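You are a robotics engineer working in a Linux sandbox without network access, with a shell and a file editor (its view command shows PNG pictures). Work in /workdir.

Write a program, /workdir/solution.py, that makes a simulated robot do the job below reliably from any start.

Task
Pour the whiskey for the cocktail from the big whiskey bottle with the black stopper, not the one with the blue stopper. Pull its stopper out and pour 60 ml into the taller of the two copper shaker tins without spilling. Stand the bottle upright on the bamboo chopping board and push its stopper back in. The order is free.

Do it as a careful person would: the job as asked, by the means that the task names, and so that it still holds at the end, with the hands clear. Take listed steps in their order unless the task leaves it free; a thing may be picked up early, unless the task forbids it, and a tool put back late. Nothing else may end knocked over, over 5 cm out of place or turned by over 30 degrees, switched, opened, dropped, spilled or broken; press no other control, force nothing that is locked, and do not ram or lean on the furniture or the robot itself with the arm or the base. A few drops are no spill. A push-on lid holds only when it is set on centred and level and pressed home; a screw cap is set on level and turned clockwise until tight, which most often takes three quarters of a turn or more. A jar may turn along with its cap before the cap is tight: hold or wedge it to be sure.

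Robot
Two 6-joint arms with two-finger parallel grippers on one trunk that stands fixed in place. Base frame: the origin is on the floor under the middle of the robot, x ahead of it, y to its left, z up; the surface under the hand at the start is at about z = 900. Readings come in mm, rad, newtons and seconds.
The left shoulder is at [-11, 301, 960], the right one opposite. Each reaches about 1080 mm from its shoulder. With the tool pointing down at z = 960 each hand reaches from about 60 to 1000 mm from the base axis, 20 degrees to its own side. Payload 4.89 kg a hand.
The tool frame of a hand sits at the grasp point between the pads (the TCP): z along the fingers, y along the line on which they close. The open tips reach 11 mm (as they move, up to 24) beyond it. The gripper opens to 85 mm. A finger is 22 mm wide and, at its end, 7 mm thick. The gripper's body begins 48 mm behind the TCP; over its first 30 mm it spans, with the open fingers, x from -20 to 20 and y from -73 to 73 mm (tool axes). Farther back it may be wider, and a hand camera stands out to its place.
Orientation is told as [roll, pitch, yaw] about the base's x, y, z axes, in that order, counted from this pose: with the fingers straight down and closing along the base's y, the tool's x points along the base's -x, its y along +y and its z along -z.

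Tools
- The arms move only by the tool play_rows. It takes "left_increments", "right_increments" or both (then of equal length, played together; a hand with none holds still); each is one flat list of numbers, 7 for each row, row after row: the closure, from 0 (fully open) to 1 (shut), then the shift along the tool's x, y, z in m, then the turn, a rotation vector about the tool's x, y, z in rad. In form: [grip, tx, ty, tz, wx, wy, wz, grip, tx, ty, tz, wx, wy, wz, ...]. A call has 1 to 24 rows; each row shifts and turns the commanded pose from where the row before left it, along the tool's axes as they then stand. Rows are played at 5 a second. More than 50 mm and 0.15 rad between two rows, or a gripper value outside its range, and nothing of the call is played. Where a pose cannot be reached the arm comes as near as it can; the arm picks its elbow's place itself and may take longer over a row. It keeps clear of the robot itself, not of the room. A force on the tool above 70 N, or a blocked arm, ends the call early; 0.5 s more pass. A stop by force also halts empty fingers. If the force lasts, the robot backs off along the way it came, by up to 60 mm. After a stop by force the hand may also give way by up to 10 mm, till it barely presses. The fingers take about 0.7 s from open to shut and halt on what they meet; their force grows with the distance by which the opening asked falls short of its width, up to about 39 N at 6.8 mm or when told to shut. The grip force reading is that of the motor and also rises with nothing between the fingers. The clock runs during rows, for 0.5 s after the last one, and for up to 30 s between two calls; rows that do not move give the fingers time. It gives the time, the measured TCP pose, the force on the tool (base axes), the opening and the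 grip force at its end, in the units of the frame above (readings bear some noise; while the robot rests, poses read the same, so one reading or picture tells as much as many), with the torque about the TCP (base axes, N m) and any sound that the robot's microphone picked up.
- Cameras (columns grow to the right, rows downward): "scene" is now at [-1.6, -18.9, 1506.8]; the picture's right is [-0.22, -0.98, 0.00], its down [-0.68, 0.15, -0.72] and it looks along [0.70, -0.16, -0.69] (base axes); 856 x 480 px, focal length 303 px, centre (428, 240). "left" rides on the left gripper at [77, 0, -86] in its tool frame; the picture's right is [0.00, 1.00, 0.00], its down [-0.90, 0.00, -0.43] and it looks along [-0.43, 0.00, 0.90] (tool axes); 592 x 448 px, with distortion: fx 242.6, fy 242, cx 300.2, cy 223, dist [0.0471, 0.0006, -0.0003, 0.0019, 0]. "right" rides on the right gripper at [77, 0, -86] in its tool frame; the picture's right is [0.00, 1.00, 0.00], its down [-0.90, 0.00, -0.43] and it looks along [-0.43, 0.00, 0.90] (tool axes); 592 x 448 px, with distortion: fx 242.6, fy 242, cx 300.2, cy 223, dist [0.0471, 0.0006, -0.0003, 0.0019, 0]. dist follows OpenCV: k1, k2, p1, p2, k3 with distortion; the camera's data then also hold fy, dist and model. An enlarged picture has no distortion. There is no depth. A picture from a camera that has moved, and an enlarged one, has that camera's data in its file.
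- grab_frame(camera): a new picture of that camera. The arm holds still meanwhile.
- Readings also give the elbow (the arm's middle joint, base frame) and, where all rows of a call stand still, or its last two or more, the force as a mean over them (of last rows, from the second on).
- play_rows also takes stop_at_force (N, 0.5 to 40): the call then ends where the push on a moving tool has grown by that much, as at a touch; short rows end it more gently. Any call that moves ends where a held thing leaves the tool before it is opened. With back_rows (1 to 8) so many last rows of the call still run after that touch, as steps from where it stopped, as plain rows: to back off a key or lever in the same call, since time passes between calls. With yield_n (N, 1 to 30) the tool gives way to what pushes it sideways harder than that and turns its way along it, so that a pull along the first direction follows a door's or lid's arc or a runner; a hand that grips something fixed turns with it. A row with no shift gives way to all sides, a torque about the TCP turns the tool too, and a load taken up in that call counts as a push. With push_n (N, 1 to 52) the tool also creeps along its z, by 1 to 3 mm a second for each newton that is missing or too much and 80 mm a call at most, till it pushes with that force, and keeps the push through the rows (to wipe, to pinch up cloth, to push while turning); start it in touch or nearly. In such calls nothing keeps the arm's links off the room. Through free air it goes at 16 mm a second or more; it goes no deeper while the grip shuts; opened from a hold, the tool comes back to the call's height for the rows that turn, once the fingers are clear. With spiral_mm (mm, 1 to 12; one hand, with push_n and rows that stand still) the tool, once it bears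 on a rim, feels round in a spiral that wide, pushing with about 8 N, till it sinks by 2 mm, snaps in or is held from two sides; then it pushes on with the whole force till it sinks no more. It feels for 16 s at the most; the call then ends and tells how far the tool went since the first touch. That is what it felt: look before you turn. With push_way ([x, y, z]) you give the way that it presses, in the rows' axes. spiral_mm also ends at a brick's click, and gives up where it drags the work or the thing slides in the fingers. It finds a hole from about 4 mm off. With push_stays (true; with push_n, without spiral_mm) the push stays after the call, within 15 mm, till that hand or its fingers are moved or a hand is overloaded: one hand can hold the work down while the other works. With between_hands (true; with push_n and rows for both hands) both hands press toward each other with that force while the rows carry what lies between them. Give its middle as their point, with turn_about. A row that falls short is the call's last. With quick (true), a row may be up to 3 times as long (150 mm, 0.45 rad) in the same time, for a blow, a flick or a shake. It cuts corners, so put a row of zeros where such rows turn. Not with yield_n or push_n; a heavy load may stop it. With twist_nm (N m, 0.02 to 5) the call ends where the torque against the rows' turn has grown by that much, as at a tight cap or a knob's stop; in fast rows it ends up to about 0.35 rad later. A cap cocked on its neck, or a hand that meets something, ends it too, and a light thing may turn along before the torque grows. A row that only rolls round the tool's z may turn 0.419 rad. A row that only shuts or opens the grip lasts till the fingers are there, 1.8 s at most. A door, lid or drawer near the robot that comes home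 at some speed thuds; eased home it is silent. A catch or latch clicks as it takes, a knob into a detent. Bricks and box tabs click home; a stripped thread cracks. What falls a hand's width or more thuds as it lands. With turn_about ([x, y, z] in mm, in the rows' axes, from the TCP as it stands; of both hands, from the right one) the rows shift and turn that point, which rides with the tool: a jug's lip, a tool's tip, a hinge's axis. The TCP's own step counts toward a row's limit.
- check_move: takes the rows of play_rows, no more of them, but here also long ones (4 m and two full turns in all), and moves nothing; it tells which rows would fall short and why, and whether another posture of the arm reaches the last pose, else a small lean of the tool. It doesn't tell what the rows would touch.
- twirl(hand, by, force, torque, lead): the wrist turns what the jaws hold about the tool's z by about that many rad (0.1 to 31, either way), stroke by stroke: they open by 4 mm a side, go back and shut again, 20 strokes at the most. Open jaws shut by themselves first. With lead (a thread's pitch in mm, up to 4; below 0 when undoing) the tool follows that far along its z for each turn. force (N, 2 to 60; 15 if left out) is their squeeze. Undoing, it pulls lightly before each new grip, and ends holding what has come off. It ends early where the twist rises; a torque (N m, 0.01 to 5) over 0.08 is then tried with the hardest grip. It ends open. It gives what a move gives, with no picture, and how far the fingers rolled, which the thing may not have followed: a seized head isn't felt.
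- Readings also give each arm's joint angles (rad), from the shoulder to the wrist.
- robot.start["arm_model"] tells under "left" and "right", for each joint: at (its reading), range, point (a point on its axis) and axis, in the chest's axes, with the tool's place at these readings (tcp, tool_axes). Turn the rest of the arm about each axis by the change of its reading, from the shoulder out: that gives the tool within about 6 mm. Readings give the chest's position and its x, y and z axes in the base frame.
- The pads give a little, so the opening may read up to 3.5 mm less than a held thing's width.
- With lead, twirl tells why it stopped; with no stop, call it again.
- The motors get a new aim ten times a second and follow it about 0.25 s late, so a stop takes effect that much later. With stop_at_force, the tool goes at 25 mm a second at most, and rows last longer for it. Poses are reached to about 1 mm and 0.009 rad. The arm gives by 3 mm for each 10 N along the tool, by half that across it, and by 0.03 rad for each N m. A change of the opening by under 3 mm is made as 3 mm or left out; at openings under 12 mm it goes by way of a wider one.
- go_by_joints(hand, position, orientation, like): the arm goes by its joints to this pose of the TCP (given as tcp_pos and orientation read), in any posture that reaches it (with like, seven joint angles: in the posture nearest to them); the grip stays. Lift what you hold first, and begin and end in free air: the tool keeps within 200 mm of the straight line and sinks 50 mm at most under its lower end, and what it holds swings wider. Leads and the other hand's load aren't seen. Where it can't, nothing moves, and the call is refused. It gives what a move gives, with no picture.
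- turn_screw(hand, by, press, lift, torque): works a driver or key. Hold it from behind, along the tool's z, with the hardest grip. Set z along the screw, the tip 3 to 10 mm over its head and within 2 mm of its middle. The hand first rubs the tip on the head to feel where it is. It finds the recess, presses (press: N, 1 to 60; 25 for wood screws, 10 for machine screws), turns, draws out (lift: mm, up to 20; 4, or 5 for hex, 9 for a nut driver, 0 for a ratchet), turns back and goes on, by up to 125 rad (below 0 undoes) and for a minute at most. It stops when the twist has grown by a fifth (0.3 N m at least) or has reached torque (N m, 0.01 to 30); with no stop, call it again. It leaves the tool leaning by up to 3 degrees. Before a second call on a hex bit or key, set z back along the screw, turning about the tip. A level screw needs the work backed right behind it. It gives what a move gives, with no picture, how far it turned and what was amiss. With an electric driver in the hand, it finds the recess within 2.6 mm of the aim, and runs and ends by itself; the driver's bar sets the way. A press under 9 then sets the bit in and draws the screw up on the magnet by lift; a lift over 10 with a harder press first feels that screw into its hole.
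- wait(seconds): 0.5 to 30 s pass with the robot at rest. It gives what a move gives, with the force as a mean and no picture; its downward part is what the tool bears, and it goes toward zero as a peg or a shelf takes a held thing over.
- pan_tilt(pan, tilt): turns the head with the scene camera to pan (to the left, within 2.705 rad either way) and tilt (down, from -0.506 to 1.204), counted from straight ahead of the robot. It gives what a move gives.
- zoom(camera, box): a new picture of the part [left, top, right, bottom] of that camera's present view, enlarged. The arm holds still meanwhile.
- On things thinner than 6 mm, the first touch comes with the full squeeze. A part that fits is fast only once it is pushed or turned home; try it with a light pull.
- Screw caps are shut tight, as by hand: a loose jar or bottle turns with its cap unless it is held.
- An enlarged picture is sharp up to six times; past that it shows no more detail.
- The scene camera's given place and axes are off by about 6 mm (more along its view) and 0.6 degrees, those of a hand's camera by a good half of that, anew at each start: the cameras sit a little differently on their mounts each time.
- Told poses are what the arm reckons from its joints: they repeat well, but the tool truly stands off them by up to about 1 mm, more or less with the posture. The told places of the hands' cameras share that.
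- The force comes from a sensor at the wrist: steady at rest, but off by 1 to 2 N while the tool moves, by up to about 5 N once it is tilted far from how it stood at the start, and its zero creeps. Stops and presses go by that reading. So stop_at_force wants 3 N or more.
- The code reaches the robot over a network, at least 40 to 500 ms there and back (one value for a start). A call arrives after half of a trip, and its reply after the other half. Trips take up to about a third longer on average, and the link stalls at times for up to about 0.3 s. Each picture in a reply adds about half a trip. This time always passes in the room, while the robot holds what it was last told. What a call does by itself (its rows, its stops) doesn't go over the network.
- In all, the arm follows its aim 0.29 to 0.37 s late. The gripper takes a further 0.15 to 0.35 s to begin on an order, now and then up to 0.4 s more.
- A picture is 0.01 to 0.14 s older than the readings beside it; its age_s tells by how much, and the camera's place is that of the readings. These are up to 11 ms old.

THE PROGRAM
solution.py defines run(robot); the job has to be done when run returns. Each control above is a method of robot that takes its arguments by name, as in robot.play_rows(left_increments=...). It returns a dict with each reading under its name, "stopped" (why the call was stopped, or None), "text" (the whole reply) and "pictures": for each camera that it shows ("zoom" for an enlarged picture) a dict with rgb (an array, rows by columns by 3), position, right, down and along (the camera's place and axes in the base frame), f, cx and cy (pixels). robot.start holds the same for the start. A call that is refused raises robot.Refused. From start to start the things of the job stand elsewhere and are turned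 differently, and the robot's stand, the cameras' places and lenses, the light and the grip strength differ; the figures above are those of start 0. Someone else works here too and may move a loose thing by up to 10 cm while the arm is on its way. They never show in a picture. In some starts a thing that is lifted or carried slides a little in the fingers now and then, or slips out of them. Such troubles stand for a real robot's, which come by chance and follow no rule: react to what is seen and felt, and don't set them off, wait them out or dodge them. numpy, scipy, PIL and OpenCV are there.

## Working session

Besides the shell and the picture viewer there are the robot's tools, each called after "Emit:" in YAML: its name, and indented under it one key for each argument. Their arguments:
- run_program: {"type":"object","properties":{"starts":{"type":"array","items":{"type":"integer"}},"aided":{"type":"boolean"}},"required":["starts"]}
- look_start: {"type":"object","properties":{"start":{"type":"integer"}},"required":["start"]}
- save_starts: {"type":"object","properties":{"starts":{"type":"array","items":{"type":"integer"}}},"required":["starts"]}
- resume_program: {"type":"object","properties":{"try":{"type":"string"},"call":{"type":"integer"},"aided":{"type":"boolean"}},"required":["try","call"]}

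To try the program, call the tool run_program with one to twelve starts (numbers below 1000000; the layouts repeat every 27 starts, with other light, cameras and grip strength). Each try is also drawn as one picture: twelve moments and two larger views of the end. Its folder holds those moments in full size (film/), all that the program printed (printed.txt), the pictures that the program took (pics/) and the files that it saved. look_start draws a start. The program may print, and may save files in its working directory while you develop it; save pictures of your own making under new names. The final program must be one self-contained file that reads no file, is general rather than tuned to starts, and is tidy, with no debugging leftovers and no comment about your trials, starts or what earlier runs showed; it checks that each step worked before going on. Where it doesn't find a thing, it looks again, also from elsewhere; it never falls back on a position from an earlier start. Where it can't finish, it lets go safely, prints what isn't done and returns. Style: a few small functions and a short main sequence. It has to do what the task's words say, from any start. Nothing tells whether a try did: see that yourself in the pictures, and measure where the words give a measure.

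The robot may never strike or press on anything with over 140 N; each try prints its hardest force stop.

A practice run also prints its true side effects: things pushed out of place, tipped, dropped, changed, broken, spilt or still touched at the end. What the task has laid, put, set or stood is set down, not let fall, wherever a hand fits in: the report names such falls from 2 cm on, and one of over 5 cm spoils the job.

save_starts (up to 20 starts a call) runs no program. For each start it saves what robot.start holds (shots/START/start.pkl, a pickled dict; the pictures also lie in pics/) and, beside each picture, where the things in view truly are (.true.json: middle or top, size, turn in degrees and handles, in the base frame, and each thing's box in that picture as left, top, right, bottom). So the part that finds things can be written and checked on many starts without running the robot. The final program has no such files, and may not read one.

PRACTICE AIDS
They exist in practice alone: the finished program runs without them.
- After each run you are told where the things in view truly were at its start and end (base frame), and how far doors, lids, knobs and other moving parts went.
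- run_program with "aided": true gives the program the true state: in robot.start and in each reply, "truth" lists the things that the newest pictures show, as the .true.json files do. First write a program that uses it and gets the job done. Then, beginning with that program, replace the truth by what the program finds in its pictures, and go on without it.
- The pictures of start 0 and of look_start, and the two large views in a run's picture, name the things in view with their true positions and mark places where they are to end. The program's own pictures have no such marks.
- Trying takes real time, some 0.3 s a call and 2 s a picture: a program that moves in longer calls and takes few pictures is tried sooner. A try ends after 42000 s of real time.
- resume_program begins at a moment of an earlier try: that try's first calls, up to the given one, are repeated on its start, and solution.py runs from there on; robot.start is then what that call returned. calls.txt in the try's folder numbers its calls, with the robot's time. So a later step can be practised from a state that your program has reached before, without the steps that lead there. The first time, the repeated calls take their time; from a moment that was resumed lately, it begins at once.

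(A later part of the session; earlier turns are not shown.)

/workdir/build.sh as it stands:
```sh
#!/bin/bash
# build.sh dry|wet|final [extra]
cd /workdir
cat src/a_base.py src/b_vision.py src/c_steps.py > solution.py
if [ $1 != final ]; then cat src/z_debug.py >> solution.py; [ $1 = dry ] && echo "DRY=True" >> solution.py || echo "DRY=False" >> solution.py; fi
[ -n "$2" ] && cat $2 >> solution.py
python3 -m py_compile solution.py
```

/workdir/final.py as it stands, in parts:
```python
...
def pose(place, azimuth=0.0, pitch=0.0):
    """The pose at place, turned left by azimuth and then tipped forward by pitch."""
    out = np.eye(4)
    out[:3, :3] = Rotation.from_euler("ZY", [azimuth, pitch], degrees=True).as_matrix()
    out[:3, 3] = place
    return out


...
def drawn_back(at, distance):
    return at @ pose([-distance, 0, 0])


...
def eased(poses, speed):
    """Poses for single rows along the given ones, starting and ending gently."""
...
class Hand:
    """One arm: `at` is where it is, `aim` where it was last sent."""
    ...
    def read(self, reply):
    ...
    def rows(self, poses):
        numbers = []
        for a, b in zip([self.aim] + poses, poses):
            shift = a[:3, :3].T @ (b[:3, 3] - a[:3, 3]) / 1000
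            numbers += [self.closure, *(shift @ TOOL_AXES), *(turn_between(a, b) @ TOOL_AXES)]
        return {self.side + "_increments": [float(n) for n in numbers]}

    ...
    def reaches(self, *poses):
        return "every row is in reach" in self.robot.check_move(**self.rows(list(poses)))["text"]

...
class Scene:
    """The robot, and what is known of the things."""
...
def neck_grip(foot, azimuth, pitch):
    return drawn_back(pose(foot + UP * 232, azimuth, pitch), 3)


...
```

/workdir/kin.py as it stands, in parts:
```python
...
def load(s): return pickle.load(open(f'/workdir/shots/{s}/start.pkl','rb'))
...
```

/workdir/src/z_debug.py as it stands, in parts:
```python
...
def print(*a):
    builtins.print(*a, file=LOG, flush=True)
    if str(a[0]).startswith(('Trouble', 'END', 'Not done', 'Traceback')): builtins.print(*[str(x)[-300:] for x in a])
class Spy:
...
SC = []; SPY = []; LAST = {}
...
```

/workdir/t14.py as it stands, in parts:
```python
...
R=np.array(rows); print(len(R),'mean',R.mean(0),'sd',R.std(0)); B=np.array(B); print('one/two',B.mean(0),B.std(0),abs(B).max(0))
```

View /workdir/m.png

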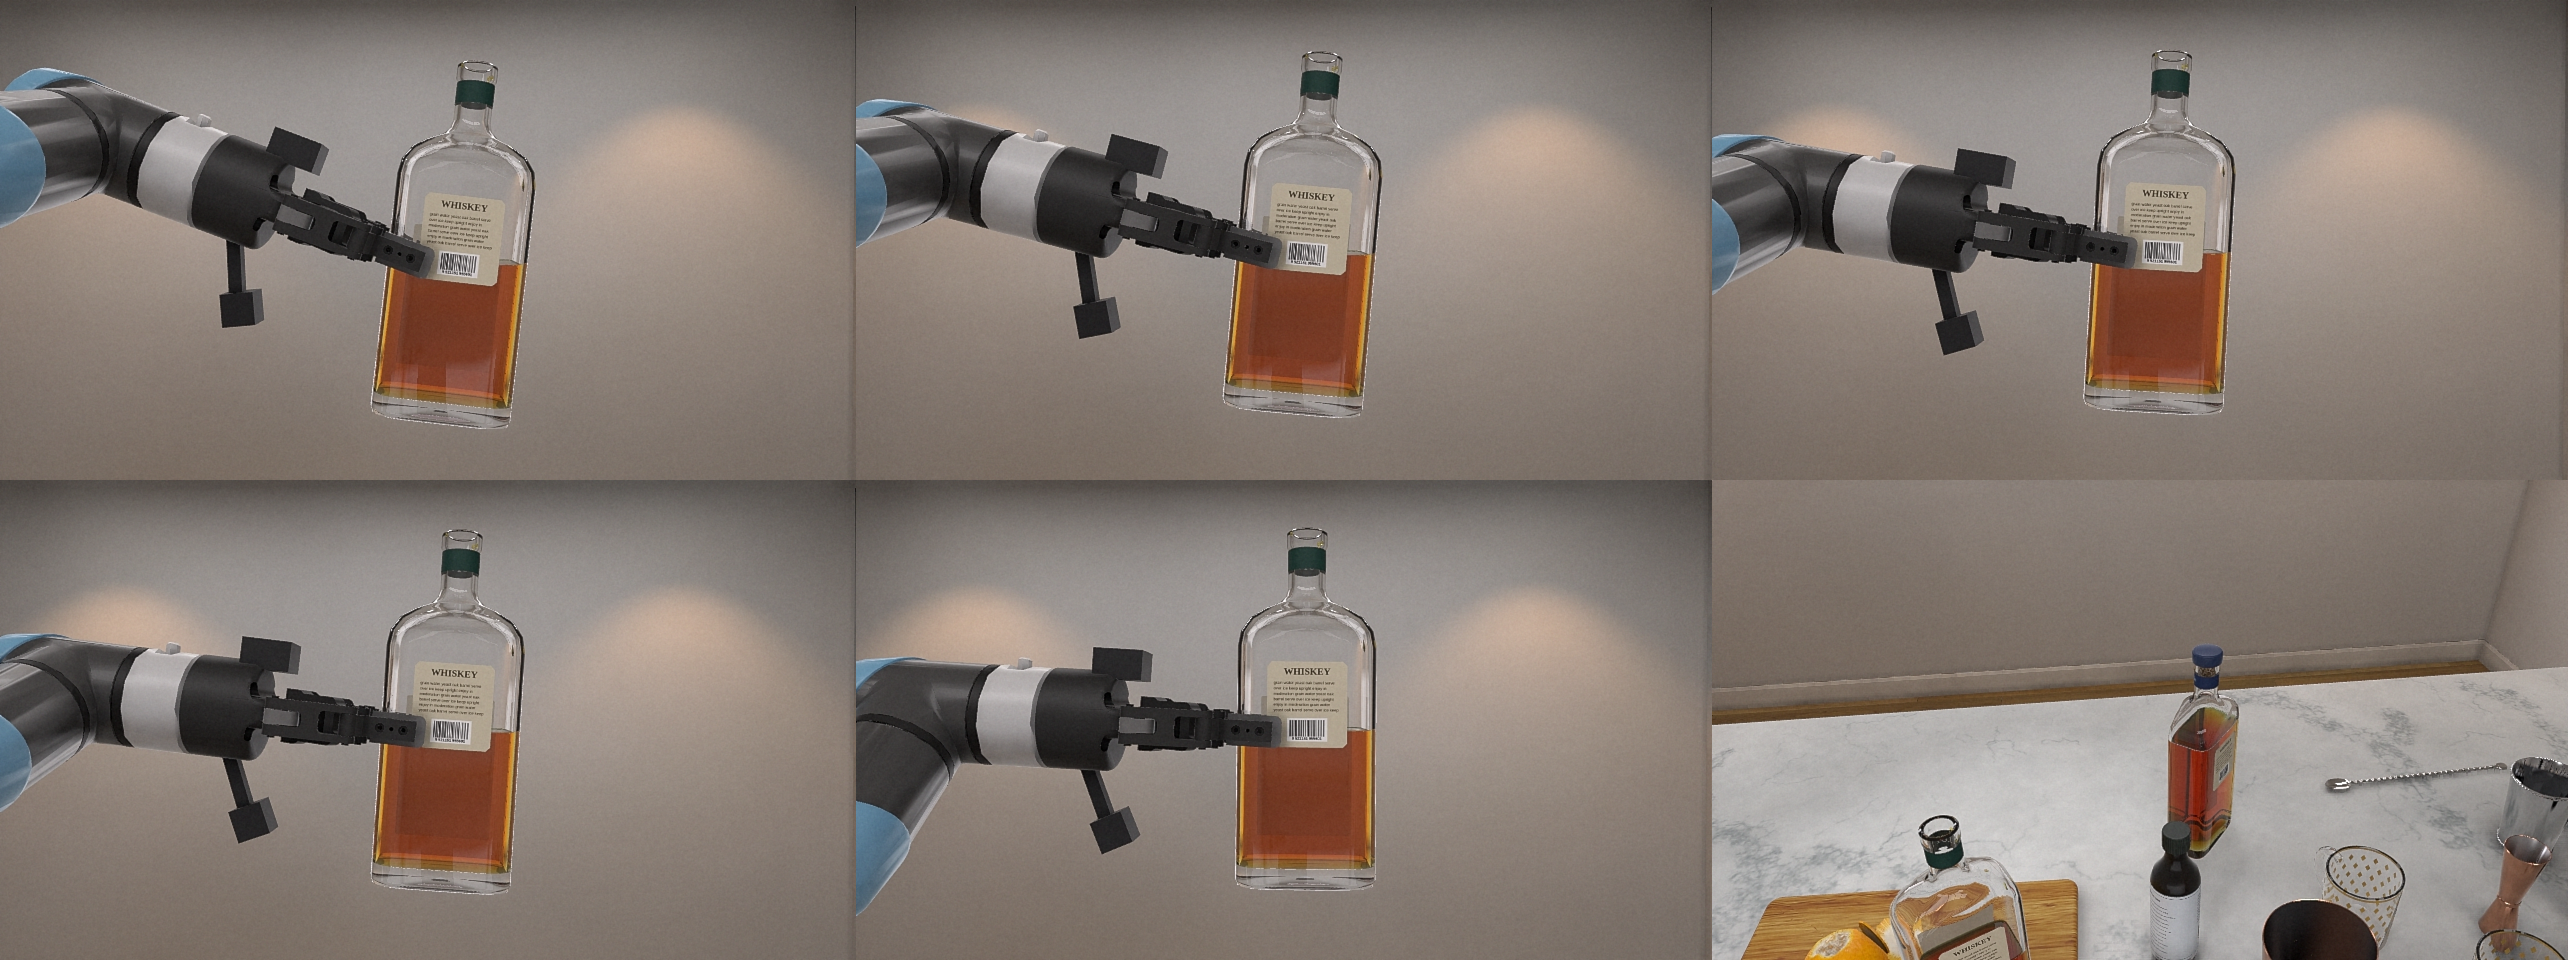

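```bash
cd /workdir && grep -H "^read_ullage" runs/0[23]*/log.txt | sed 's/runs\///; s/\/log.txt:read_ullage//' | awk '{print}' | cut -c1-170 | tail -150
```

```text
021_start51 #80-90 t=154.1 ('ullage', 93.38, 'ml', 0.5, 'hold', array([21.2,  0.5, 24.8]), 'true', array([22.5,  0. , 25.4]))
021_start52 #65-70 t=117.2 ('ullage', 102.83, 'ml', 0.0, 'hold', array([ 8.4,  1. , 26.8]), 'true', array([10.5,  0.5, 29.6]))
021_start52 #79-84 t=141.3 ('ullage', 102.66, 'ml', -0.8, 'hold', array([ 8.8,  0.3, 26.4]), 'true', array([10.6, -0. , 30.6]))
021_start53 #66-71 t=113.1 ('ullage', 113.31, 'ml', 0.0, 'hold', array([ 9.7,  0.6, 36. ]), 'true', array([ 9.1, -0. , 30.5]))
021_start53 #80-85 t=136.6 ('ullage', 112.94, 'ml', -1.7, 'hold', array([ 9.8, -0.3, 35.9]), 'true', array([ 9.3, -0.1, 30.7]))
021_start54 #61-66 t=120.1 ('ullage', 101.44, 'ml', 0.0, 'hold', array([10.7,  0. , 33.2]), 'true', array([10.6, -0.3, 30.6]))
021_start54 #75-80 t=146.3 ('ullage', 101.42, 'ml', -0.1, 'hold', array([10.2,  0.1, 33.5]), 'true', array([10.9,  0.4, 30.3]))
021_start55 #61-66 t=120.1 ('ullage', 89.39, 'ml', 0.0, 'hold', array([ 9.6,  1.1, 33.8]), 'true', array([11.1,  0.4, 30.5]))
021_start55 #75-80 t=146.1 ('ullage', 89.61, 'ml', 1.0, 'hold', array([ 9.5,  0.9, 33.9]), 'true', array([11.7, -0.4, 30.4]))
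021_start56 #67-77 t=148.0 ('ullage', 95.37, 'ml', 0.0, 'hold', array([14.2, -0.7, 39. ]), 'true', array([11.1,  0.1, 31.1]))
021_start56 #86-91 t=176.7 ('ullage', 95.38, 'ml', 0.0, 'hold', array([14. , -1.1, 39.2]), 'true', array([11.2, -0.6, 30.9]))
021_start60 #66-71 t=115.5 ('ullage', 105.84, 'ml', 0.0, 'hold', array([11.8, -0.4, 33.9]), 'true', array([11.4, -0.2, 30.4]))
021_start60 #80-85 t=139.0 ('ullage', 105.48, 'ml', -1.7, 'hold', array([12.3, -0.9, 33.6]), 'true', array([12. , -0.6, 30.4]))
021_start67 #139-149 t=208.7 ('ullage', 110.13, 'ml', 0.0, 'hold', array([15.2,  0.4, 38.4]), 'true', array([13.9,  0.1, 31.7]))
021_start67 #158-163 t=232.2 ('ullage', 110.19, 'ml', 0.3, 'hold', array([15.4,  0.2, 38.3]), 'true', array([14.5,  0.4, 31.8]))
021_start71 #66-71 t=114.5 ('ullage', 103.06, 'ml', 0.0, 'hold', array([12.1, -0.6, 34. ]), 'true', array([11.5,  0.1, 32.2]))
021_start71 #80-85 t=138.3 ('ullage', 102.87, 'ml', -0.9, 'hold', array([11.8, -0.9, 34.4]), 'true', array([11.5,  0.3, 32.8]))
021_start77 #64-74 t=137.2 ('ullage', 118.76, 'ml', 0.0, 'hold', array([12.1, -0.4, 40.3]), 'true', array([11.9,  0.1, 30.5]))
021_start77 #83-88 t=164.0 ('ullage', 118.51, 'ml', -1.2, 'hold', array([12.3, -1. , 40.1]), 'true', array([12.1,  0.1, 30.2]))
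021_start98 #77-87 t=131.9 ('ullage', 101.0, 'ml', 0.0, 'hold', array([18.1,  1. , 36.5]), 'true', array([16.8,  0.7, 31.4]))
021_start98 #96-101 t=157.4 ('ullage', 101.09, 'ml', 0.4, 'hold', array([21.1,  0.5, 33. ]), 'true', array([19.9,  0.7, 27.7]))
022_start53 #65-70 t=108.7 ('ullage', 113.15, 'ml', 0.0, 'hold', array([ 8.6,  0.6, 37.5]), 'true', array([ 8.3,  0.4, 32.6]))
022_start53 #79-84 t=132.0 ('ullage', 113.24, 'ml', 0.4, 'hold', array([ 8.5,  0.2, 37.6]), 'true', array([ 8.3, -0.1, 31.5]))
022_start57 #60-65 t=119.0 ('ullage', 119.88, 'ml', 0.0, 'hold', array([10.4,  1.2, 31.4]), 'true', array([11.5,  0.4, 30.9]))
022_start57 #74-79 t=144.2 ('ullage', 120.48, 'ml', 2.8, 'hold', array([10.4,  1. , 32. ]), 'true', array([12. ,  0.1, 31.3]))
022_start58 #68-78 t=115.8 ('ullage', 102.28, 'ml', 0.0, 'hold', array([ 7.3,  0.4, 42.4]), 'true', array([ 7.3,  0.3, 32. ]))
022_start58 #87-92 t=139.8 ('ullage', 102.19, 'ml', -0.4, 'hold', array([ 7.7,  0.2, 42.3]), 'true', array([ 7.2, -0.4, 32.1]))
022_start59 #67-77 t=140.6 ('ullage', 97.95, 'ml', 0.0, 'hold', array([11.7,  1.2, 38.6]), 'true', array([11.4,  0.1, 30.4]))
022_start59 #86-96 t=174.6 ('ullage', 97.74, 'ml', -1.0, 'hold', array([19.9,  0.8, 29.9]), 'true', array([19.4, -0.2, 21.8]))
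022_start61 #67-72 t=125.7 ('ullage', 95.64, 'ml', 0.0, 'hold', array([10.7,  0.2, 29.6]), 'true', array([10.3,  0.5, 26.7]))
022_start61 #86-96 t=162.3 ('ullage', 95.31, 'ml', -1.6, 'hold', array([15.5, -0.5, 23.3]), 'true', array([14.6,  0.7, 20.4]))
022_start62 #65-75 t=127.0 ('ullage', 118.57, 'ml', 0.0, 'hold', array([10.5,  0.1, 36.5]), 'true', array([10.3, -0. , 30.6]))
022_start62 #84-89 t=152.7 ('ullage', 118.59, 'ml', 0.1, 'hold', array([10.3,  0. , 36.6]), 'true', array([10.1, -0.7, 31. ]))
022_start63 #74-79 t=156.5 ('ullage', 85.72, 'ml', 0.0, 'hold', array([11.3,  0.5, 36.2]), 'true', array([ 9.6, -0.2, 30.6]))
022_start63 #88-93 t=187.1 ('ullage', 85.55, 'ml', -0.8, 'hold', array([11.1, -0.1, 36.2]), 'true', array([ 9.4,  0.1, 30.4]))
022_start64 #116-121 t=196.7 ('ullage', 88.87, 'ml', 0.0, 'hold', array([ 7.3, -0.2, 30.7]), 'true', array([10.7,  0.1, 32.3]))
022_start64 #130-135 t=221.1 ('ullage', 88.96, 'ml', 0.4, 'hold', array([12.8, -1. , 26.2]), 'true', array([16.5,  0.3, 28.3]))
022_start65 #66-71 t=120.2 ('ullage', 122.43, 'ml', 0.0, 'hold', array([10. , -0.3, 31.7]), 'true', array([10.7,  0.2, 29.8]))
022_start65 #80-85 t=144.3 ('ullage', 122.35, 'ml', -0.3, 'hold', array([10.1, -1.1, 31.8]), 'true', array([10.9, -0. , 30.6]))
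022_start67 #66-76 t=118.5 ('ullage', 110.11, 'ml', 0.0, 'hold', array([13. ,  0.2, 41. ]), 'true', array([11.9,  0.3, 34.6]))
022_start67 #85-90 t=142.0 ('ullage', 110.19, 'ml', 0.4, 'hold', array([12.8,  0. , 40.9]), 'true', array([12.3,  0.2, 34. ]))
023_start53 #65-70 t=108.9 ('ullage', 113.11, 'ml', 0.0, 'hold', array([10.5,  0.6, 35.3]), 'true', array([10.4, -0.4, 30.3]))
023_start53 #79-84 t=132.3 ('ullage', 113.17, 'ml', 0.3, 'hold', array([10.5,  0.4, 35.6]), 'true', array([10.7, -0.4, 30. ]))
023_start59 #69-74 t=135.2 ('ullage', 97.81, 'ml', 0.0, 'hold', array([12.8,  0.6, 35.9]), 'true', array([11.8,  0.4, 27.9]))
023_start59 #88-98 t=173.9 ('ullage', 97.72, 'ml', -0.4, 'hold', array([20.6,  0.3, 32.1]), 'true', array([20.1, -0.2, 24.2]))
023_start66 #65-75 t=134.0 ('ullage', 114.84, 'ml', 0.0, 'hold', array([13.5, -0.3, 39. ]), 'true', array([13.6,  0.4, 30.9]))
023_start66 #84-89 t=160.9 ('ullage', 114.98, 'ml', 0.6, 'hold', array([13.3, -0.2, 39.1]), 'true', array([13.4,  0. , 31.1]))
023_start67 #66-76 t=118.4 ('ullage', 110.5, 'ml', 0.0, 'hold', array([13.6,  0.3, 40.5]), 'true', array([12. , -0.1, 34.2]))
023_start67 #85-90 t=141.6 ('ullage', 110.48, 'ml', -0.1, 'hold', array([13.1, -0.3, 40.7]), 'true', array([12. ,  0.4, 34. ]))
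023_start68 #60-65 t=113.8 ('ullage', 104.51, 'ml', 0.0, 'hold', array([ 9.6,  2.2, 28.2]), 'true', array([ 9.6,  0.2, 30.7]))
023_start68 #74-79 t=138.6 ('ullage', 105.09, 'ml', 2.7, 'hold', array([ 9.5,  2.8, 28.7]), 'true', array([10. ,  0.5, 30.2]))
023_start69 #60-70 t=134.6 ('ullage', 106.61, 'ml', 0.0, 'hold', array([14.4,  0.5, 39.1]), 'true', array([13. ,  0.5, 31.1]))
023_start69 #79-84 t=162.4 ('ullage', 106.55, 'ml', -0.3, 'hold', array([14.3, -0.1, 38.7]), 'true', array([12.6, -0.4, 31.3]))
023_start70 #113-123 t=195.9 ('ullage', 121.09, 'ml', 0.0, 'hold', array([13.8,  0.4,  3.8]), 'true', array([17.2, -0.1,  6.5]))
023_start70 #203-208 t=352.8 ('ullage', 121.17, 'ml', 0.4, 'hold', array([ 8.1,  0.8, 28.8]), 'true', array([11.1, -0.2, 30.9]))
023_start72 #67-72 t=130.2 ('ullage', 117.45, 'ml', 0.0, 'hold', array([12.2, -1.1, 29.6]), 'true', array([12. , -0.5, 30.6]))
023_start72 #81-86 t=157.5 ('ullage', 117.08, 'ml', -1.8, 'hold', array([15.2, -1.4, 25.9]), 'true', array([15.4, -0.3, 26.5]))
027_start73 #66-71 t=121.2 ('ullage', 117.76, 'ml', 0.0, 'hold', array([ 7.4,  0.7, 31.1]), 'true', array([ 9.8,  0.7, 30.7]))
027_start73 #81-86 t=147.3 ('ullage', 125.27, 'ml', 35.3, 'hold', array([ 7.4,  0.7, 31.4]), 'true', array([10.2,  0.6, 30. ]))
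027_start73 #96-101 t=173.0 ('ullage', 130.22, 'ml', 58.6, 'hold', array([ 7.3,  0.1, 31.3]), 'true', array([ 9.9,  1. , 30.1]))
027_start74 #66-71 t=120.2 ('ullage', 100.77, 'ml', 0.0, 'hold', array([ 9.9,  0.4, 29.5]), 'true', array([11.3,  0.2, 31.4]))
027_start74 #81-86 t=145.0 ('ullage', 107.88, 'ml', 33.4, 'hold', array([ 9.6,  1. , 29.6]), 'true', array([11. , -0. , 30.8]))
027_start74 #96-101 t=169.8 ('ullage', 113.33, 'ml', 59.0, 'hold', array([ 9.5,  1.4, 30.1]), 'true', array([11.5,  0.1, 31.3]))
027_start75 #71-76 t=133.1 ('ullage', 107.85, 'ml', 0.0, 'hold', array([10.7,  1. , 31. ]), 'true', array([12.1,  0.2, 31.2]))
027_start75 #86-91 t=160.8 ('ullage', 115.2, 'ml', 34.5, 'hold', array([10.2,  0.9, 31.4]), 'true', array([11.5, -0. , 31.4]))
027_start75 #101-106 t=188.3 ('ullage', 120.63, 'ml', 60.1, 'hold', array([10.5,  0.4, 31. ]), 'true', array([11.7,  0.7, 31.4]))
027_start76 #62-67 t=131.1 ('ullage', 95.23, 'ml', 0.0, 'hold', array([10.9, -0.5, 33.8]), 'true', array([10.9, -0.1, 30.3]))
027_start76 #77-87 t=164.8 ('ullage', 102.45, 'ml', 34.0, 'hold', array([21.1, -1. , 26.3]), 'true', array([20.4, -0.4, 23.2]))
027_start76 #97-102 t=193.2 ('ullage', 108.55, 'ml', 62.6, 'hold', array([23.6, -0.5, 23.1]), 'true', array([22.9, -0.1, 19.6]))
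027_start78 #63-73 t=127.1 ('ullage', 102.95, 'ml', 0.0, 'hold', array([14.3,  0.1, 24.4]), 'true', array([14.6,  0. , 25.1]))
027_start78 #83-93 t=155.1 ('ullage', 108.25, 'ml', 24.9, 'hold', array([18.2,  0.1, 24.6]), 'true', array([18.8, -0.3, 25.6]))
027_start78 #108-118 t=186.2 ('ullage', 114.55, 'ml', 54.5, 'hold', array([26.7,  0.2, 12.8]), 'true', array([26.3,  0.4, 13.8]))
027_start78 #128-133 t=210.3 ('ullage', 115.02, 'ml', 56.7, 'hold', array([26.8,  0.5, 12.9]), 'true', array([27.3, -0.1, 14.4]))
027_start78 #143-148 t=234.3 ('ullage', 115.46, 'ml', 58.8, 'hold', array([26.8,  1.4, 12.9]), 'true', array([27.3,  0. , 14.6]))
027_start79 #66-76 t=120.4 ('ullage', 98.96, 'ml', 0.0, 'hold', array([ 4.2,  0.2, 25.4]), 'true', array([ 7.1,  0.8, 27.8]))
027_start79 #86-91 t=144.4 ('ullage', 104.76, 'ml', 27.3, 'hold', array([ 4.4, -0.3, 25.4]), 'true', array([ 6.8,  0.5, 28.2]))
027_start79 #101-106 t=168.4 ('ullage', 109.76, 'ml', 50.8, 'hold', array([ 4.5,  0. , 25.3]), 'true', array([ 6.6,  0.5, 28.6]))
027_start79 #116-121 t=192.8 ('ullage', 111.38, 'ml', 58.4, 'hold', array([ 4.6, -0.5, 25.4]), 'true', array([ 7.5,  0.1, 28.9]))
027_start80 #63-73 t=124.0 ('ullage', 115.0, 'ml', 0.0, 'hold', array([14.9,  2.2, 38.5]), 'true', array([12.9, -0.4, 31.6]))
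027_start80 #83-88 t=150.0 ('ullage', 122.13, 'ml', 33.5, 'hold', array([14.8,  2.1, 38.5]), 'true', array([13.4, -0.5, 31.4]))
027_start80 #98-103 t=175.9 ('ullage', 126.75, 'ml', 55.2, 'hold', array([14.7,  2.5, 38.7]), 'true', array([12.9, -0.3, 30.8]))
027_start80 #113-118 t=201.8 ('ullage', 128.07, 'ml', 61.4, 'hold', array([14.6,  2.1, 38.8]), 'true', array([12.8, -1.1, 31.1]))
027_start81 #62-67 t=129.7 ('ullage', 99.09, 'ml', 0.0, 'hold', array([ 5.7,  1. , 29.2]), 'true', array([ 8.3, -0.1, 31.9]))
027_start81 #77-82 t=158.5 ('ullage', 106.43, 'ml', 34.5, 'hold', array([ 6. ,  1.7, 29.2]), 'true', array([ 8.7, -0.1, 31.8]))
027_start81 #92-97 t=187.2 ('ullage', 111.18, 'ml', 56.8, 'hold', array([ 5.9,  1.8, 29.4]), 'true', array([ 8.4, -0.2, 32. ]))
027_start81 #107-112 t=215.8 ('ullage', 111.9, 'ml', 60.2, 'hold', array([ 6. ,  1.8, 29.6]), 'true', array([ 8.4,  0.4, 32.1]))
027_start82 #62-67 t=116.9 ('ullage', 102.86, 'ml', 0.0, 'hold', array([10.4,  0.8, 31.8]), 'true', array([13. ,  0.1, 32. ]))
027_start82 #77-82 t=142.3 ('ullage', 111.36, 'ml', 40.0, 'hold', array([10.3,  0.7, 31.8]), 'true', array([12.8,  0.3, 31.3]))
027_start82 #92-97 t=167.8 ('ullage', 115.3, 'ml', 58.5, 'hold', array([10.3,  0.8, 32. ]), 'true', array([12.5, -0.1, 31.7]))
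027_start83 #68-73 t=121.0 ('ullage', 114.45, 'ml', 0.0, 'hold', array([14.3,  0.9, 34.6]), 'true', array([11.6,  0.6, 24.4]))
027_start83 #83-93 t=149.2 ('ullage', 120.79, 'ml', 29.8, 'hold', array([20.1,  0.4, 36.3]), 'true', array([17.4,  1. , 25.2]))
027_start83 #103-108 t=173.3 ('ullage', 124.92, 'ml', 49.2, 'hold', array([24.3,  0.5, 34.2]), 'true', array([21.9,  1.1, 23.6]))
027_start83 #118-123 t=197.2 ('ullage', 126.78, 'ml', 57.9, 'hold', array([27. ,  0.6, 32. ]), 'true', array([24. ,  1. , 21.5]))
033_start78 #100-105 t=187.1 ('ullage', 103.01, 'ml', 0.0, 'hold', array([13.7, -0.5, 30.2]), 'true', array([13. ,  0.7, 31.5]))
033_start78 #114-119 t=210.8 ('ullage', 103.1, 'ml', 0.4, 'hold', array([13.6, -1. , 30.5]), 'true', array([13.5,  0.6, 31.4]))
034_start78 #74-79 t=154.2 ('ullage', 102.41, 'ml', 0.0, 'hold', array([13.5,  0.2, 26.4]), 'true', array([14.1,  0.4, 27.6]))
034_start78 #88-98 t=181.7 ('ullage', 102.52, 'ml', 0.5, 'hold', array([20.4, -0.1, 17.9]), 'true', array([20.3, -0.2, 19.5]))
035_start85 #65-70 t=119.0 ('ullage', 108.15, 'ml', 0.0, 'hold', array([ 9.2,  1.3, 33.4]), 'true', array([10.9,  0.7, 32.9]))
035_start85 #79-84 t=143.8 ('ullage', 108.4, 'ml', 1.1, 'hold', array([ 9.2,  0.8, 33.4]), 'true', array([10.4,  0.4, 32.8]))
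035_start86 #69-74 t=125.0 ('ullage', 111.33, 'ml', 0.0, 'hold', array([ 6.1,  0.6, 31.3]), 'true', array([ 8.2,  0.4, 32.8]))
035_start86 #83-88 t=150.8 ('ullage', 111.37, 'ml', 0.2, 'hold', array([ 6.1, -0.4, 31.7]), 'true', array([ 8.5, -0.2, 33.1]))
035_start87 #67-72 t=120.4 ('ullage', 117.14, 'ml', 0.0, 'hold', array([ 9.4,  0.9, 30.3]), 'true', array([10.1,  0.7, 30.1]))
035_start87 #81-86 t=144.9 ('ullage', 117.15, 'ml', 0.1, 'hold', array([ 9.4,  1.1, 30.3]), 'true', array([10.5,  0.3, 30.2]))
035_start88 #68-73 t=134.7 ('ullage', 85.69, 'ml', 0.0, 'hold', array([ 6. , -0.5, 26.6]), 'true', array([ 7.5, -0.7, 29. ]))
035_start88 #82-87 t=162.8 ('ullage', 85.81, 'ml', 0.6, 'hold', array([ 5.7,  0.2, 26.4]), 'true', array([ 8.1, -0.5, 30.4]))
035_start90 #63-73 t=122.0 ('ullage', 120.16, 'ml', 0.0, 'hold', array([10.9,  0.1, 35.7]), 'true', array([10.5,  0.6, 30.6]))
035_start90 #82-87 t=145.3 ('ullage', 120.22, 'ml', 0.3, 'hold', array([11. , -0.5, 35.5]), 'true', array([10.5,  0.2, 30.5]))
035_start91 #67-77 t=128.6 ('ullage', 111.92, 'ml', 0.0, 'hold', array([19.7, -0.5, 22.8]), 'true', array([17.8,  0.1, 19. ]))
035_start91 #86-91 t=153.6 ('ullage', 111.94, 'ml', 0.1, 'hold', array([19.6, -0.9, 22.9]), 'true', array([18.6,  0.9, 18.7]))
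035_start92 #68-73 t=132.4 ('ullage', 118.86, 'ml', 0.0, 'hold', array([ 8.9, -0.9, 31.6]), 'true', array([10.2, -0.5, 30. ]))
035_start92 #82-87 t=158.3 ('ullage', 118.39, 'ml', -2.2, 'hold', array([ 8.9, -0.8, 31.3]), 'true', array([10.1, -0.9, 30.6]))
035_start93 #63-68 t=122.1 ('ullage', 111.25, 'ml', 0.0, 'hold', array([10.1, -0. , 28.9]), 'true', array([12.7,  0.5, 31.5]))
035_start93 #77-87 t=150.9 ('ullage', 111.38, 'ml', 0.6, 'hold', array([16.9,  0.2, 22.6]), 'true', array([19.5, -0.2, 25.2]))
035_start94 #68-73 t=116.5 ('ullage', 93.54, 'ml', 0.0, 'hold', array([10.4,  0.4, 29.9]), 'true', array([13.1, -0.6, 32. ]))
035_start94 #82-87 t=141.0 ('ullage', 93.53, 'ml', -0.1, 'hold', array([10.1,  0.8, 29.7]), 'true', array([13.2, -0.1, 32.3]))
035_start95 #62-67 t=120.8 ('ullage', 95.88, 'ml', 0.0, 'hold', array([ 6.3,  1.3, 30.4]), 'true', array([ 9.2, -0.1, 31. ]))
035_start95 #76-81 t=146.3 ('ullage', 96.23, 'ml', 1.7, 'hold', array([ 6.1,  1.3, 30.8]), 'true', array([ 9.3,  0. , 31.2]))
035_start96 #62-67 t=138.2 ('ullage', 108.98, 'ml', 0.0, 'hold', array([13.8, -1.2, 28.8]), 'true', array([14.7,  0.2, 29.6]))
035_start96 #76-86 t=174.1 ('ullage', 108.7, 'ml', -1.3, 'hold', array([25.5, -1.8, 20.4]), 'true', array([25.5, -0.1, 21.7]))
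036_start100 #70-75 t=117.0 ('ullage', 117.75, 'ml', 0.0, 'hold', array([11.1,  0.4, 30. ]), 'true', array([12. ,  0. , 31.6]))
036_start100 #84-89 t=141.3 ('ullage', 117.93, 'ml', 0.8, 'hold', array([13.5,  0.5, 26.7]), 'true', array([14.3,  0.4, 27.8]))
036_start101 #66-71 t=115.0 ('ullage', 85.93, 'ml', 0.0, 'hold', array([11.5,  0.3, 35.1]), 'true', array([11.4, -0.3, 31.3]))
036_start101 #80-85 t=139.3 ('ullage', 86.11, 'ml', 0.9, 'hold', array([11.7,  0.2, 35.2]), 'true', array([11.1, -0.8, 30.5]))
036_start102 #71-81 t=120.8 ('ullage', 96.13, 'ml', 0.0, 'hold', array([ 8.5,  0. , 37.5]), 'true', array([ 7.4,  0.5, 29.6]))
036_start102 #90-95 t=144.8 ('ullage', 96.14, 'ml', 0.0, 'hold', array([ 9. ,  0.5, 37.7]), 'true', array([ 8. ,  0.6, 30.2]))
036_start103 #62-67 t=118.3 ('ullage', 123.33, 'ml', 0.0, 'hold', array([ 9.7,  0.6, 30.8]), 'true', array([10.5,  0. , 30.7]))
036_start103 #76-81 t=143.3 ('ullage', 123.61, 'ml', 1.3, 'hold', array([ 9.3,  0.7, 30.7]), 'true', array([10.7,  0.6, 30.1]))
036_start104 #65-70 t=122.2 ('ullage', 101.22, 'ml', 0.0, 'hold', array([ 7.3,  0.6, 27.2]), 'true', array([ 9.6, -0.1, 30.4]))
036_start104 #79-84 t=147.1 ('ullage', 101.21, 'ml', -0.1, 'hold', array([ 7.2,  0.6, 26.9]), 'true', array([ 9.7, -0. , 30.3]))
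036_start105 #67-72 t=146.3 ('ullage', 123.96, 'ml', 0.0, 'hold', array([14. , -0.8, 36. ]), 'true', array([12.6, -0.8, 31.3]))
036_start105 #81-86 t=175.1 ('ullage', 123.67, 'ml', -1.4, 'hold', array([13.7, -1. , 36.1]), 'true', array([11.9, -0.3, 31. ]))
036_start106 #62-72 t=117.4 ('ullage', 98.28, 'ml', 0.0, 'hold', array([ 7.7,  0.3, 41.6]), 'true', array([ 6.3,  0. , 32.6]))
036_start106 #81-86 t=141.0 ('ullage', 98.23, 'ml', -0.2, 'hold', array([ 7.6, -0.3, 41.2]), 'true', array([ 5.8,  0.6, 32.6]))
036_start107 #63-68 t=124.2 ('ullage', 91.55, 'ml', 0.0, 'hold', array([ 9.1,  1.1, 29.3]), 'true', array([10.3, -0.5, 30.6]))
036_start107 #77-82 t=150.6 ('ullage', 92.07, 'ml', 2.5, 'hold', array([ 8.9,  1.5, 29.8]), 'true', array([10.7, -0.8, 30.9]))
036_start125 #84-94 t=129.7 ('ullage', 121.78, 'ml', 0.0, 'hold', array([27.5,  0.5, 21.1]), 'true', array([24.3, -1.2, 14.6]))
036_start125 #127-132 t=197.2 ('ullage', 121.61, 'ml', -0.8, 'hold', array([16.3,  0.6, 37.3]), 'true', array([14.2, -0.8, 29.8]))
036_start125 #141-146 t=222.7 ('ullage', 121.83, 'ml', 0.2, 'hold', array([21.1,  0.2, 32.7]), 'true', array([18.8, -0.9, 25.7]))
036_start89 #67-72 t=116.3 ('ullage', 113.36, 'ml', 0.0, 'hold', array([11.2,  1. , 36.2]), 'true', array([ 9.5,  0.2, 30.3]))
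036_start89 #81-86 t=140.8 ('ullage', 113.62, 'ml', 1.2, 'hold', array([11. ,  1. , 36.2]), 'true', array([ 9.5,  0.1, 30.1]))
036_start97 #65-70 t=118.7 ('ullage', 122.61, 'ml', 0.0, 'hold', array([ 6.3,  0.2, 33.4]), 'true', array([ 7.8,  0.5, 29.6]))
036_start97 #79-89 t=148.0 ('ullage', 122.49, 'ml', -0.6, 'hold', array([ 8.2, -0.5, 32.6]), 'true', array([10. ,  0.3, 28.6]))
036_start99 #68-73 t=129.8 ('ullage', 109.85, 'ml', 0.0, 'hold', array([13. , -0.6, 32.3]), 'true', array([14.2, -1.2, 31.3]))
036_start99 #82-87 t=157.0 ('ullage', 109.49, 'ml', -1.7, 'hold', array([13.2, -1.3, 32. ]), 'true', array([13.7, -0.6, 31.4]))
038_start200 #68-73 t=122.0 ('ullage', 109.4, 'ml', 0.0, 'hold', array([10.7, -0.7, 30.3]), 'true', array([12.9,  0.6, 31.5]))
038_start200 #83-93 t=150.9 ('ullage', 117.66, 'ml', 38.8, 'hold', array([17.4, -1.2, 23.1]), 'true', array([18.7, -0.2, 23.8]))
038_start200 #103-108 t=176.0 ('ullage', 122.44, 'ml', 61.3, 'hold', array([20.7, -1. , 18.6]), 'true', array([22.8, -0.3, 19.2]))
038_start207 #64-69 t=116.9 ('ullage', 111.37, 'ml', 0.0, 'hold', array([ 9.1, -0.5, 26.5]), 'true', array([11.3, -0.4, 30.7]))
038_start207 #79-84 t=143.0 ('ullage', 119.19, 'ml', 36.8, 'hold', array([ 8.9, -0.6, 26.6]), 'true', array([11.6,  0.3, 30.5]))
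038_start207 #94-99 t=168.7 ('ullage', 123.99, 'ml', 59.3, 'hold', array([ 9. , -0.1, 26.4]), 'true', array([11.8,  0.3, 30.2]))
```

```bash
cd /workdir && cat > extra.py <<'EOF'
def run(robot):
    P = builtins.print
    P(robot.start['text'][:1500])
    SPY.append(Spy(robot)); r = SPY[0]
    s = Scene.__new__(Scene); s.robot = r; s.left = Hand(r, 'left'); s.right = Hand(r, 'right'); SC.append(s)
    s.neighbours = [np.array([704,-159,900.]), np.array([520,-96,900.])]; s.shunned = [-65]
    s.foot = np.array([439., 105, 918])
    for az in range(-85, -4, 10):
        for pitch in (30, 22, 15):
            out = []
            for d in (154, 170, 186):
                grip = neck_grip(s.foot, az, pitch)
                t = r.check_move(**s.left.rows([drawn_back(grip, d), grip]))['text']
                out.append('ok' if 'every row is in reach' in t else t[:110].replace('\n', ' '))
            P(az, pitch, out)
EOF
./build.sh wet extra.py
```

```text
(no output)
```

Emit:
resume_program:
  try: "037_start207"
  call: 205
  aided: true

```text
start 207: the program ran to its end; ended at 328 s after 81 calls; force stops 0; side effects: whiskey rye/cap is still touched; pressed on island top with the arm or base; picture: runs/040_start207/film.png
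truly, at the start (base frame, mm): rye whiskey bottle middle [600.0, -89.0, 1029.0], turned 129.0 degrees; large copper shaker tin middle [367.0, -188.0, 988.0], turned 36.0 degrees; chopping board top [478.0, 192.0, 918.0], turned 88.0 degrees; cork stopper middle [600.0, -89.0, 1158.0], turned 129.0 degrees; bitters cap middle [520.0, -96.0, 1062.0], turned 112.0 degrees; cork stopper middle [704.0, -159.0, 1158.0], turned 142.0 degrees; bitters bottle middle [520.0, -96.0, 984.0], turned 112.0 degrees; half-lifted orange peel middle [518.0, 213.0, 968.0], turned 90.0 degrees; gilt glass mug middle [536.0, -294.0, 946.0], turned 18.0 degrees; part-peeled orange middle [491.0, 237.0, 955.0], turned 90.0 degrees; torn orange end middle [432.0, -17.0, 917.0], turned 90.0 degrees; gilt rocks glass middle [385.0, -400.0, 946.0], turned 110.0 degrees; bamboo chopping board middle [478.0, 192.0, 909.0], turned 88.0 degrees; tall copper jigger middle [500.0, -465.0, 961.0], turned 90.0 degrees; orange peel middle [551.0, 201.0, 923.0]; wheat whiskey bottle middle [704.0, -159.0, 1029.0], turned 142.0 degrees
truly, at the end (base frame, mm): rye whiskey bottle middle [437.0, 122.0, 1047.0], turned 112.0 degrees; large copper shaker tin middle [367.0, -188.0, 988.0], turned 36.0 degrees; cork stopper middle [470.0, -470.0, 1361.0], turned 177.0 degrees; part-peeled orange middle [491.0, 237.0, 955.0], turned 90.0 degrees; half-lifted orange peel middle [518.0, 213.0, 968.0], turned 90.0 degrees; bamboo chopping board middle [478.0, 192.0, 909.0], turned 88.0 degrees; bitters cap middle [520.0, -96.0, 1062.0], turned 112.0 degrees; torn orange end middle [432.0, -17.0, 917.0], turned 90.0 degrees; black muddler middle [490.0, -575.0, 1004.0], turned 90.0 degrees; tall copper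 jigger middle [500.0, -465.0, 961.0], turned 90.0 degrees; small copper shaker tin middle [375.0, -515.0, 964.0], turned 90.0 degrees; bitters bottle middle [520.0, -96.0, 984.0], turned 112.0 degrees; cork stopper middle [704.0, -159.0, 1158.0], turned 142.0 degrees
uld fall short: row 1 (row 1: the arm would meet the robot's body; short by 32.0 mm and 0.14 rad; ", "left hand would fall short: row 1, 2 (row 1: the arm would meet the robot's body; short by 37.0 mm and 0.14 ra", "left hand would fall short: row 1, 2 (row 1: the arm would meet the robot's body; short by 47.0 mm and 0.14 ra"]
-45 15 ["left hand would fall short: row 1, 2 (row 1: the arm would meet the robot's body; short by 49.0 mm and 0.244 r", "left hand would fall short: row 1, 2 (row 1: the arm would meet the robot's body; short by 53.0 mm and 0.244 r", "left hand would fall short: row 1, 2 (row 1: the arm would meet the robot's body; short by 62.0 mm and 0.244 r"]
-35 30 ['ok', 'ok', "left hand would fall short: row 1 (row 1: the arm would meet the robot's body; short by 55.0 mm and 0.175 rad;"]
-35 22 ["left hand would fall short: row 1 (row 1: the arm would meet the robot's body; short by 50.0 mm and 0.209 rad;", "left hand would fall short: row 1 (row 1: the arm would meet the robot's body; short by 54.0 mm and 0.209 rad;", "left hand would fall short: row 1 (row 1: the arm would meet the robot's body; short by 63.0 mm and 0.209 rad;"]
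-35 15 ["left hand would fall short: row 1 (row 1: the arm would meet the robot's body; short by 62.0 mm and 0.314 rad;", "left hand would fall short: row 1, 2 (row 1: the arm would meet the robot's body; short by 67.0 mm and 0.314 r", "left hand would fall short: row 1, 2 (row 1: the arm would meet the robot's body; short by 75.0 mm and 0.314 r"]
-25 30 ['ok', 'ok', 'ok']
-25 22 ['ok', "left hand would fall short: row 1 (row 1: the arm would meet the robot's body; short by 75.0 mm and 0.367 rad;", "left hand would fall short: row 1 (row 1: the arm would meet the robot's body; short by 84.0 mm and 0.367 rad;"]
-25 15 ["left hand would fall short: row 1 (row 1: the arm would meet the robot's body; short by 80.0 mm and 0.419 rad;", "left hand would fall short: row 1 (row 1: the arm would meet the robot's body; short by 87.0 mm and 0.419 rad;", "left hand would fall short: row 1, 2 (row 1: the arm would meet the robot's body; short by 95.0 mm and 0.419 r"]
-15 30 ['ok', 'ok', 'ok']
-15 22 ['ok', 'ok', 'ok']
-15 15 ['ok', "left hand would fall short: row 1 (row 1: the arm would meet the robot's body; short by 104.0 mm and 0.559 rad", "left hand would fall short: row 1 (row 1: the arm would meet the robot's body; short by 115.0 mm and 0.576 rad"]
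-5 30 ['ok', 'ok', 'ok']
-5 22 ['ok', 'ok', 'ok']
-5 15 ['ok', 'ok', 'ok']
```

```bash
cd /workdir && cp final.py solution.py && cat > clr.py <<'EOF'
import pickle,glob,re,numpy as np
from scipy.spatial.transform import Rotation as R
from scipy.optimize import least_squares
import final as S
s=pickle.load(open(sorted(glob.glob('shots/*/start.pkl'))[0],'rb')); M=s['arm_model']['left']
CH=np.array([0,0,960.])
def fk(q):
    T=np.eye(4); pts=[]
    for a,p,q0,qq in zip(M['axis'],M['point'],M['at'],q):
        pts.append((T@[*p,1])[:3]+CH)
        r=R.from_rotvec(np.array(a)*(qq-q0)).as_matrix(); A=np.eye(4); A[:3,:3]=r; A[:3,3]=p-r@p; T=T@A
    return (T@[*M['tcp'],1])[:3]+CH, T[:3,:3]@np.array(M['tool_axes']).T, pts
q=[-0.312,-0.059,0.0,2.59,3.758,0.152,-0.314]
p,Rm,pts=fk(q); print(p,Rm[:,2],np.round(pts))
def ik(H,q0):
    want=H[:3,:3]@S.TOOL_AXES
    def f(x):
        p,Rm,_=fk(np.insert(x,2,0)); return np.r_[p-H[:3,3],300*(Rm-want).ravel()]
    r=least_squares(f,np.delete(q0,2)); return np.insert(r.x,2,0),r.cost
if __name__=='__main__':
  for d in sorted(glob.glob('runs/03[568]_*/log.txt')+glob.glob('runs/027*/log.txt')):
    m=re.search(r'choose_place.*array\(\[(.*?)\]\), (-?\d+)',open(d).read())
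    if not m: continue
    pl=np.array([float(x) for x in m[1].split(',')]); az=int(m[2]); out=[]
    q=np.array(M['at']); 
    a=S.pose([400,330,1330],0,90); b=S.pose(pl,az)@S.SIDE_GRIP
    for H in S.eased([a,S.pose(pl+[0,0,200],az)@S.SIDE_GRIP,b],40): q,c=ik(H,q)
    for pitch in (20,17,15,14,12):
        q,c=ik(S.pose(pl,az)@S.pose([-21,0,105],0,pitch),q); pts=fk(q)[2]; out.append(round(pts[5][2]))
    print(d[5:17],pl[:2],az,'wrist1 z',out,'xy',np.round(pts[5][:2]),'q',np.round(q[3:6],2))
EOF
python3 clr.py
```

```text
[ 429.46404794  147.0637497  1144.78939737] [ 0.43918952 -0.89693914 -0.05111785] [[  60.  420.  960.]
 [ 102.  289.  960.]
 [ 102.  289.  960.]
 [  38.  406. 1384.]
 [ 252.  475. 1063.]
 [ 291.  354. 1063.]
 [ 367.  274. 1152.]]
027_start73/ [488.  42.] -60 wrist1 z [1021, 1006, 995, 990, 980] xy [324. 268.] q [2.46 4.05 0.62]
027_start74/ [479.  96.] -60 wrist1 z [1030, 1014, 1002, 997, 985] xy [303. 314.] q [2.57 3.96 0.45]
027_start75/ [506.  51.] -55 wrist1 z [1018, 1003, 993, 988, 979] xy [327. 265.] q [2.45 4.09 0.72]
027_start76/ [488. 105.] -60 wrist1 z [1032, 1015, 1004, 998, 987] xy [310. 321.] q [2.56 3.92 0.43]
027_start78/ [497. 105.] -65 wrist1 z [1043, 1026, 1014, 1008, 995] xy [327. 328.] q [2.52 3.72 0.34]
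027_start79/ [488.  42.] -30 wrist1 z [1012, 998, 989, 985, 976] xy [246. 180.] q [2.46 4.22 1.5 ]
027_start80/ [497.   6.] -60 wrist1 z [1018, 1003, 993, 988, 978] xy [337. 235.] q [2.38 4.05 0.72]
027_start81/ [488.  -3.] -60 wrist1 z [1018, 1003, 993, 988, 978] xy [330. 226.] q [2.38 4.07 0.75]
027_start82/ [488.  42.] -60 wrist1 z [1021, 1006, 995, 990, 980] xy [324. 268.] q [2.46 4.05 0.62]
027_start83/ [479.  24.] -95 wrist1 z [1121, 1114, 1110, 1109, 1107] xy [407. 282.] q [2.18 2.   0.22]
035_start85/ [497.  42.] -35 wrist1 z [1012, 998, 989, 985, 976] xy [266. 197.] q [2.47 4.22 1.33]
035_start86/ [488.  51.] -60 wrist1 z [1022, 1007, 996, 991, 980] xy [322. 276.] q [2.48 4.04 0.6 ]
035_start87/ [497.  42.] -60 wrist1 z [1021, 1006, 995, 990, 980] xy [333. 268.] q [2.44 4.04 0.62]
035_start88/ [488.  51.] -30 wrist1 z [1012, 998, 989, 985, 976] xy [246. 188.] q [2.48 4.23 1.48]
035_start90/ [452. 105.] -90 wrist1 z [1149, 1145, 1144, 1143, 1142] xy [380. 348.] q [2.26 1.49 0.29]
035_start91/ [488.  51.] -80 wrist1 z [1068, 1052, 1041, 1035, 1023] xy [357. 300.] q [2.4  3.19 0.24]
035_start92/ [488.  42.] -75 wrist1 z [1046, 1029, 1017, 1011, 998] xy [356. 290.] q [2.4  3.61 0.32]
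035_start93/ [497.   6.] -90 wrist1 z [1087, 1074, 1065, 1060, 1050] xy [400. 269.] q [2.24 2.75 0.22]
035_start94/ [497.   6.] -65 wrist1 z [1022, 1006, 996, 991, 980] xy [352. 244.] q [2.36 3.98 0.61]
035_start95/ [488. -12.] -45 wrist1 z [1013, 999, 990, 985, 976] xy [285. 179.] q [2.39 4.16 1.2 ]
035_start96/ [488.  96.] -60 wrist1 z [1030, 1013, 1002, 996, 985] xy [312. 314.] q [2.55 3.95 0.46]
036_start100 [488.  42.] -60 wrist1 z [1021, 1006, 995, 990, 980] xy [324. 268.] q [2.46 4.05 0.62]
036_start101 [488. 105.] -60 wrist1 z [1032, 1015, 1004, 998, 987] xy [310. 321.] q [2.56 3.92 0.43]
036_start102 [488.  42.] -35 wrist1 z [1012, 998, 989, 985, 976] xy [257. 198.] q [2.48 4.23 1.34]
036_start103 [488. 105.] -60 wrist1 z [1032, 1015, 1004, 998, 987] xy [310. 321.] q [2.56 3.92 0.43]
036_start104 [488.  51.] -60 wrist1 z [1022, 1007, 996, 991, 980] xy [322. 276.] q [2.48 4.04 0.6 ]
036_start105 [497. 105.] -70 wrist1 z [1058, 1042, 1030, 1024, 1011] xy [332. 333.] q [2.51 3.42 0.27]
036_start106 [488.  42.] -30 wrist1 z [1012, 998, 989, 985, 976] xy [246. 180.] q [2.46 4.22 1.5 ]
036_start107 [497.   6.] -60 wrist1 z [1018, 1003, 993, 988, 978] xy [337. 235.] q [2.38 4.05 0.72]
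036_start125 [497.  42.] -60 wrist1 z [1021, 1006, 995, 990, 980] xy [333. 268.] q [2.44 4.04 0.62]
036_start89/ [488.  60.] -65 wrist1 z [1030, 1013, 1002, 996, 985] xy [332. 292.] q [2.47 3.91 0.46]
036_start97/ [488.  42.] -35 wrist1 z [1012, 998, 989, 985, 976] xy [257. 198.] q [2.48 4.23 1.34]
036_start99/ [434.  96.] -65 wrist1 z [1043, 1026, 1014, 1008, 996] xy [263. 319.] q [2.69 3.79 0.34]
038_start200 [488.  51.] -75 wrist1 z [1050, 1033, 1021, 1014, 1001] xy [352. 297.] q [2.42 3.55 0.3 ]
038_start207 [443.  87.] -65 wrist1 z [1038, 1021, 1010, 1004, 992] xy [277. 313.] q [2.64 3.85 0.37]
```

```bash
cd /workdir && for d in runs/027_* runs/03[3568]_* runs/02[23]_*; do [ -f $d/log.txt ] && echo "$(basename $d): $(awk '/after tip/{a=1;next} /^find_lean/{gsub(/,/,"");printf "%s%s ", a?"*":"", $5; a=0}' $d/log.txt)"; done
```

```text
027_start73: 0.3 *0.1 0.6 *-0.1 
027_start74: 0.1 *0.1 0.4 *-0.0 
027_start75: 0.3 *0.1 0.3 *-0.0 
027_start76: -0.1 *-0.1 -0.4 *-0.0 
027_start78: 1.1 *-2.0 2.6 -0.4 *0.4 0.5 *-0.0 0.8 *-0.2 
027_start79: 0.7 *-0.4 0.1 *0.2 0.5 *-0.2 
027_start80: 0.1 *0.1 0.1 *-0.1 0.3 *-0.0 
027_start81: -0.2 *-0.0 0.3 *-0.1 0.5 *-0.1 
027_start82: -0.0 *0.2 0.2 *0.1 
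027_start83: 0.3 *-3.0 -0.7 *-0.0 0.6 *-0.3 
033_start78: 0.5 
035_start85: 0.2 
035_start86: -0.1 
035_start87: -0.0 
035_start88: -0.2 
035_start89: 
035_start90: 0.2 
035_start91: -0.6 
035_start92: 0.1 
035_start93: 0.1 
035_start94: -0.0 
035_start95: 0.5 
035_start96: 0.3 
036_start100: 1.0 
036_start101: 0.1 
036_start102: -0.0 
036_start103: 0.4 
036_start104: -0.2 
036_start105: 0.2 
036_start106: -0.1 
036_start107: 0.2 
036_start125: 0.4 
036_start89: 0.2 
036_start97: -0.1 
036_start99: -0.4 
038_start200: -0.7 *-0.0 -0.0 *-0.1 
038_start207: -0.0 *0.1 0.2 *-0.0 
022_start53: -0.1 
022_start57: 0.6 
022_start58: -0.4 
022_start59: -1.2 
022_start61: -1.9 -0.0 
022_start62: -0.1 
022_start63: -0.1 
022_start64: 0.3 
022_start65: -0.0 
022_start67: 0.2 
023_start53: -0.3 
023_start59: -1.9 -0.1 
023_start66: 0.2 
023_start67: -0.1 
023_start68: 1.0 
023_start69: -0.2 
023_start70: -0.2 
023_start72: 0.2 
```

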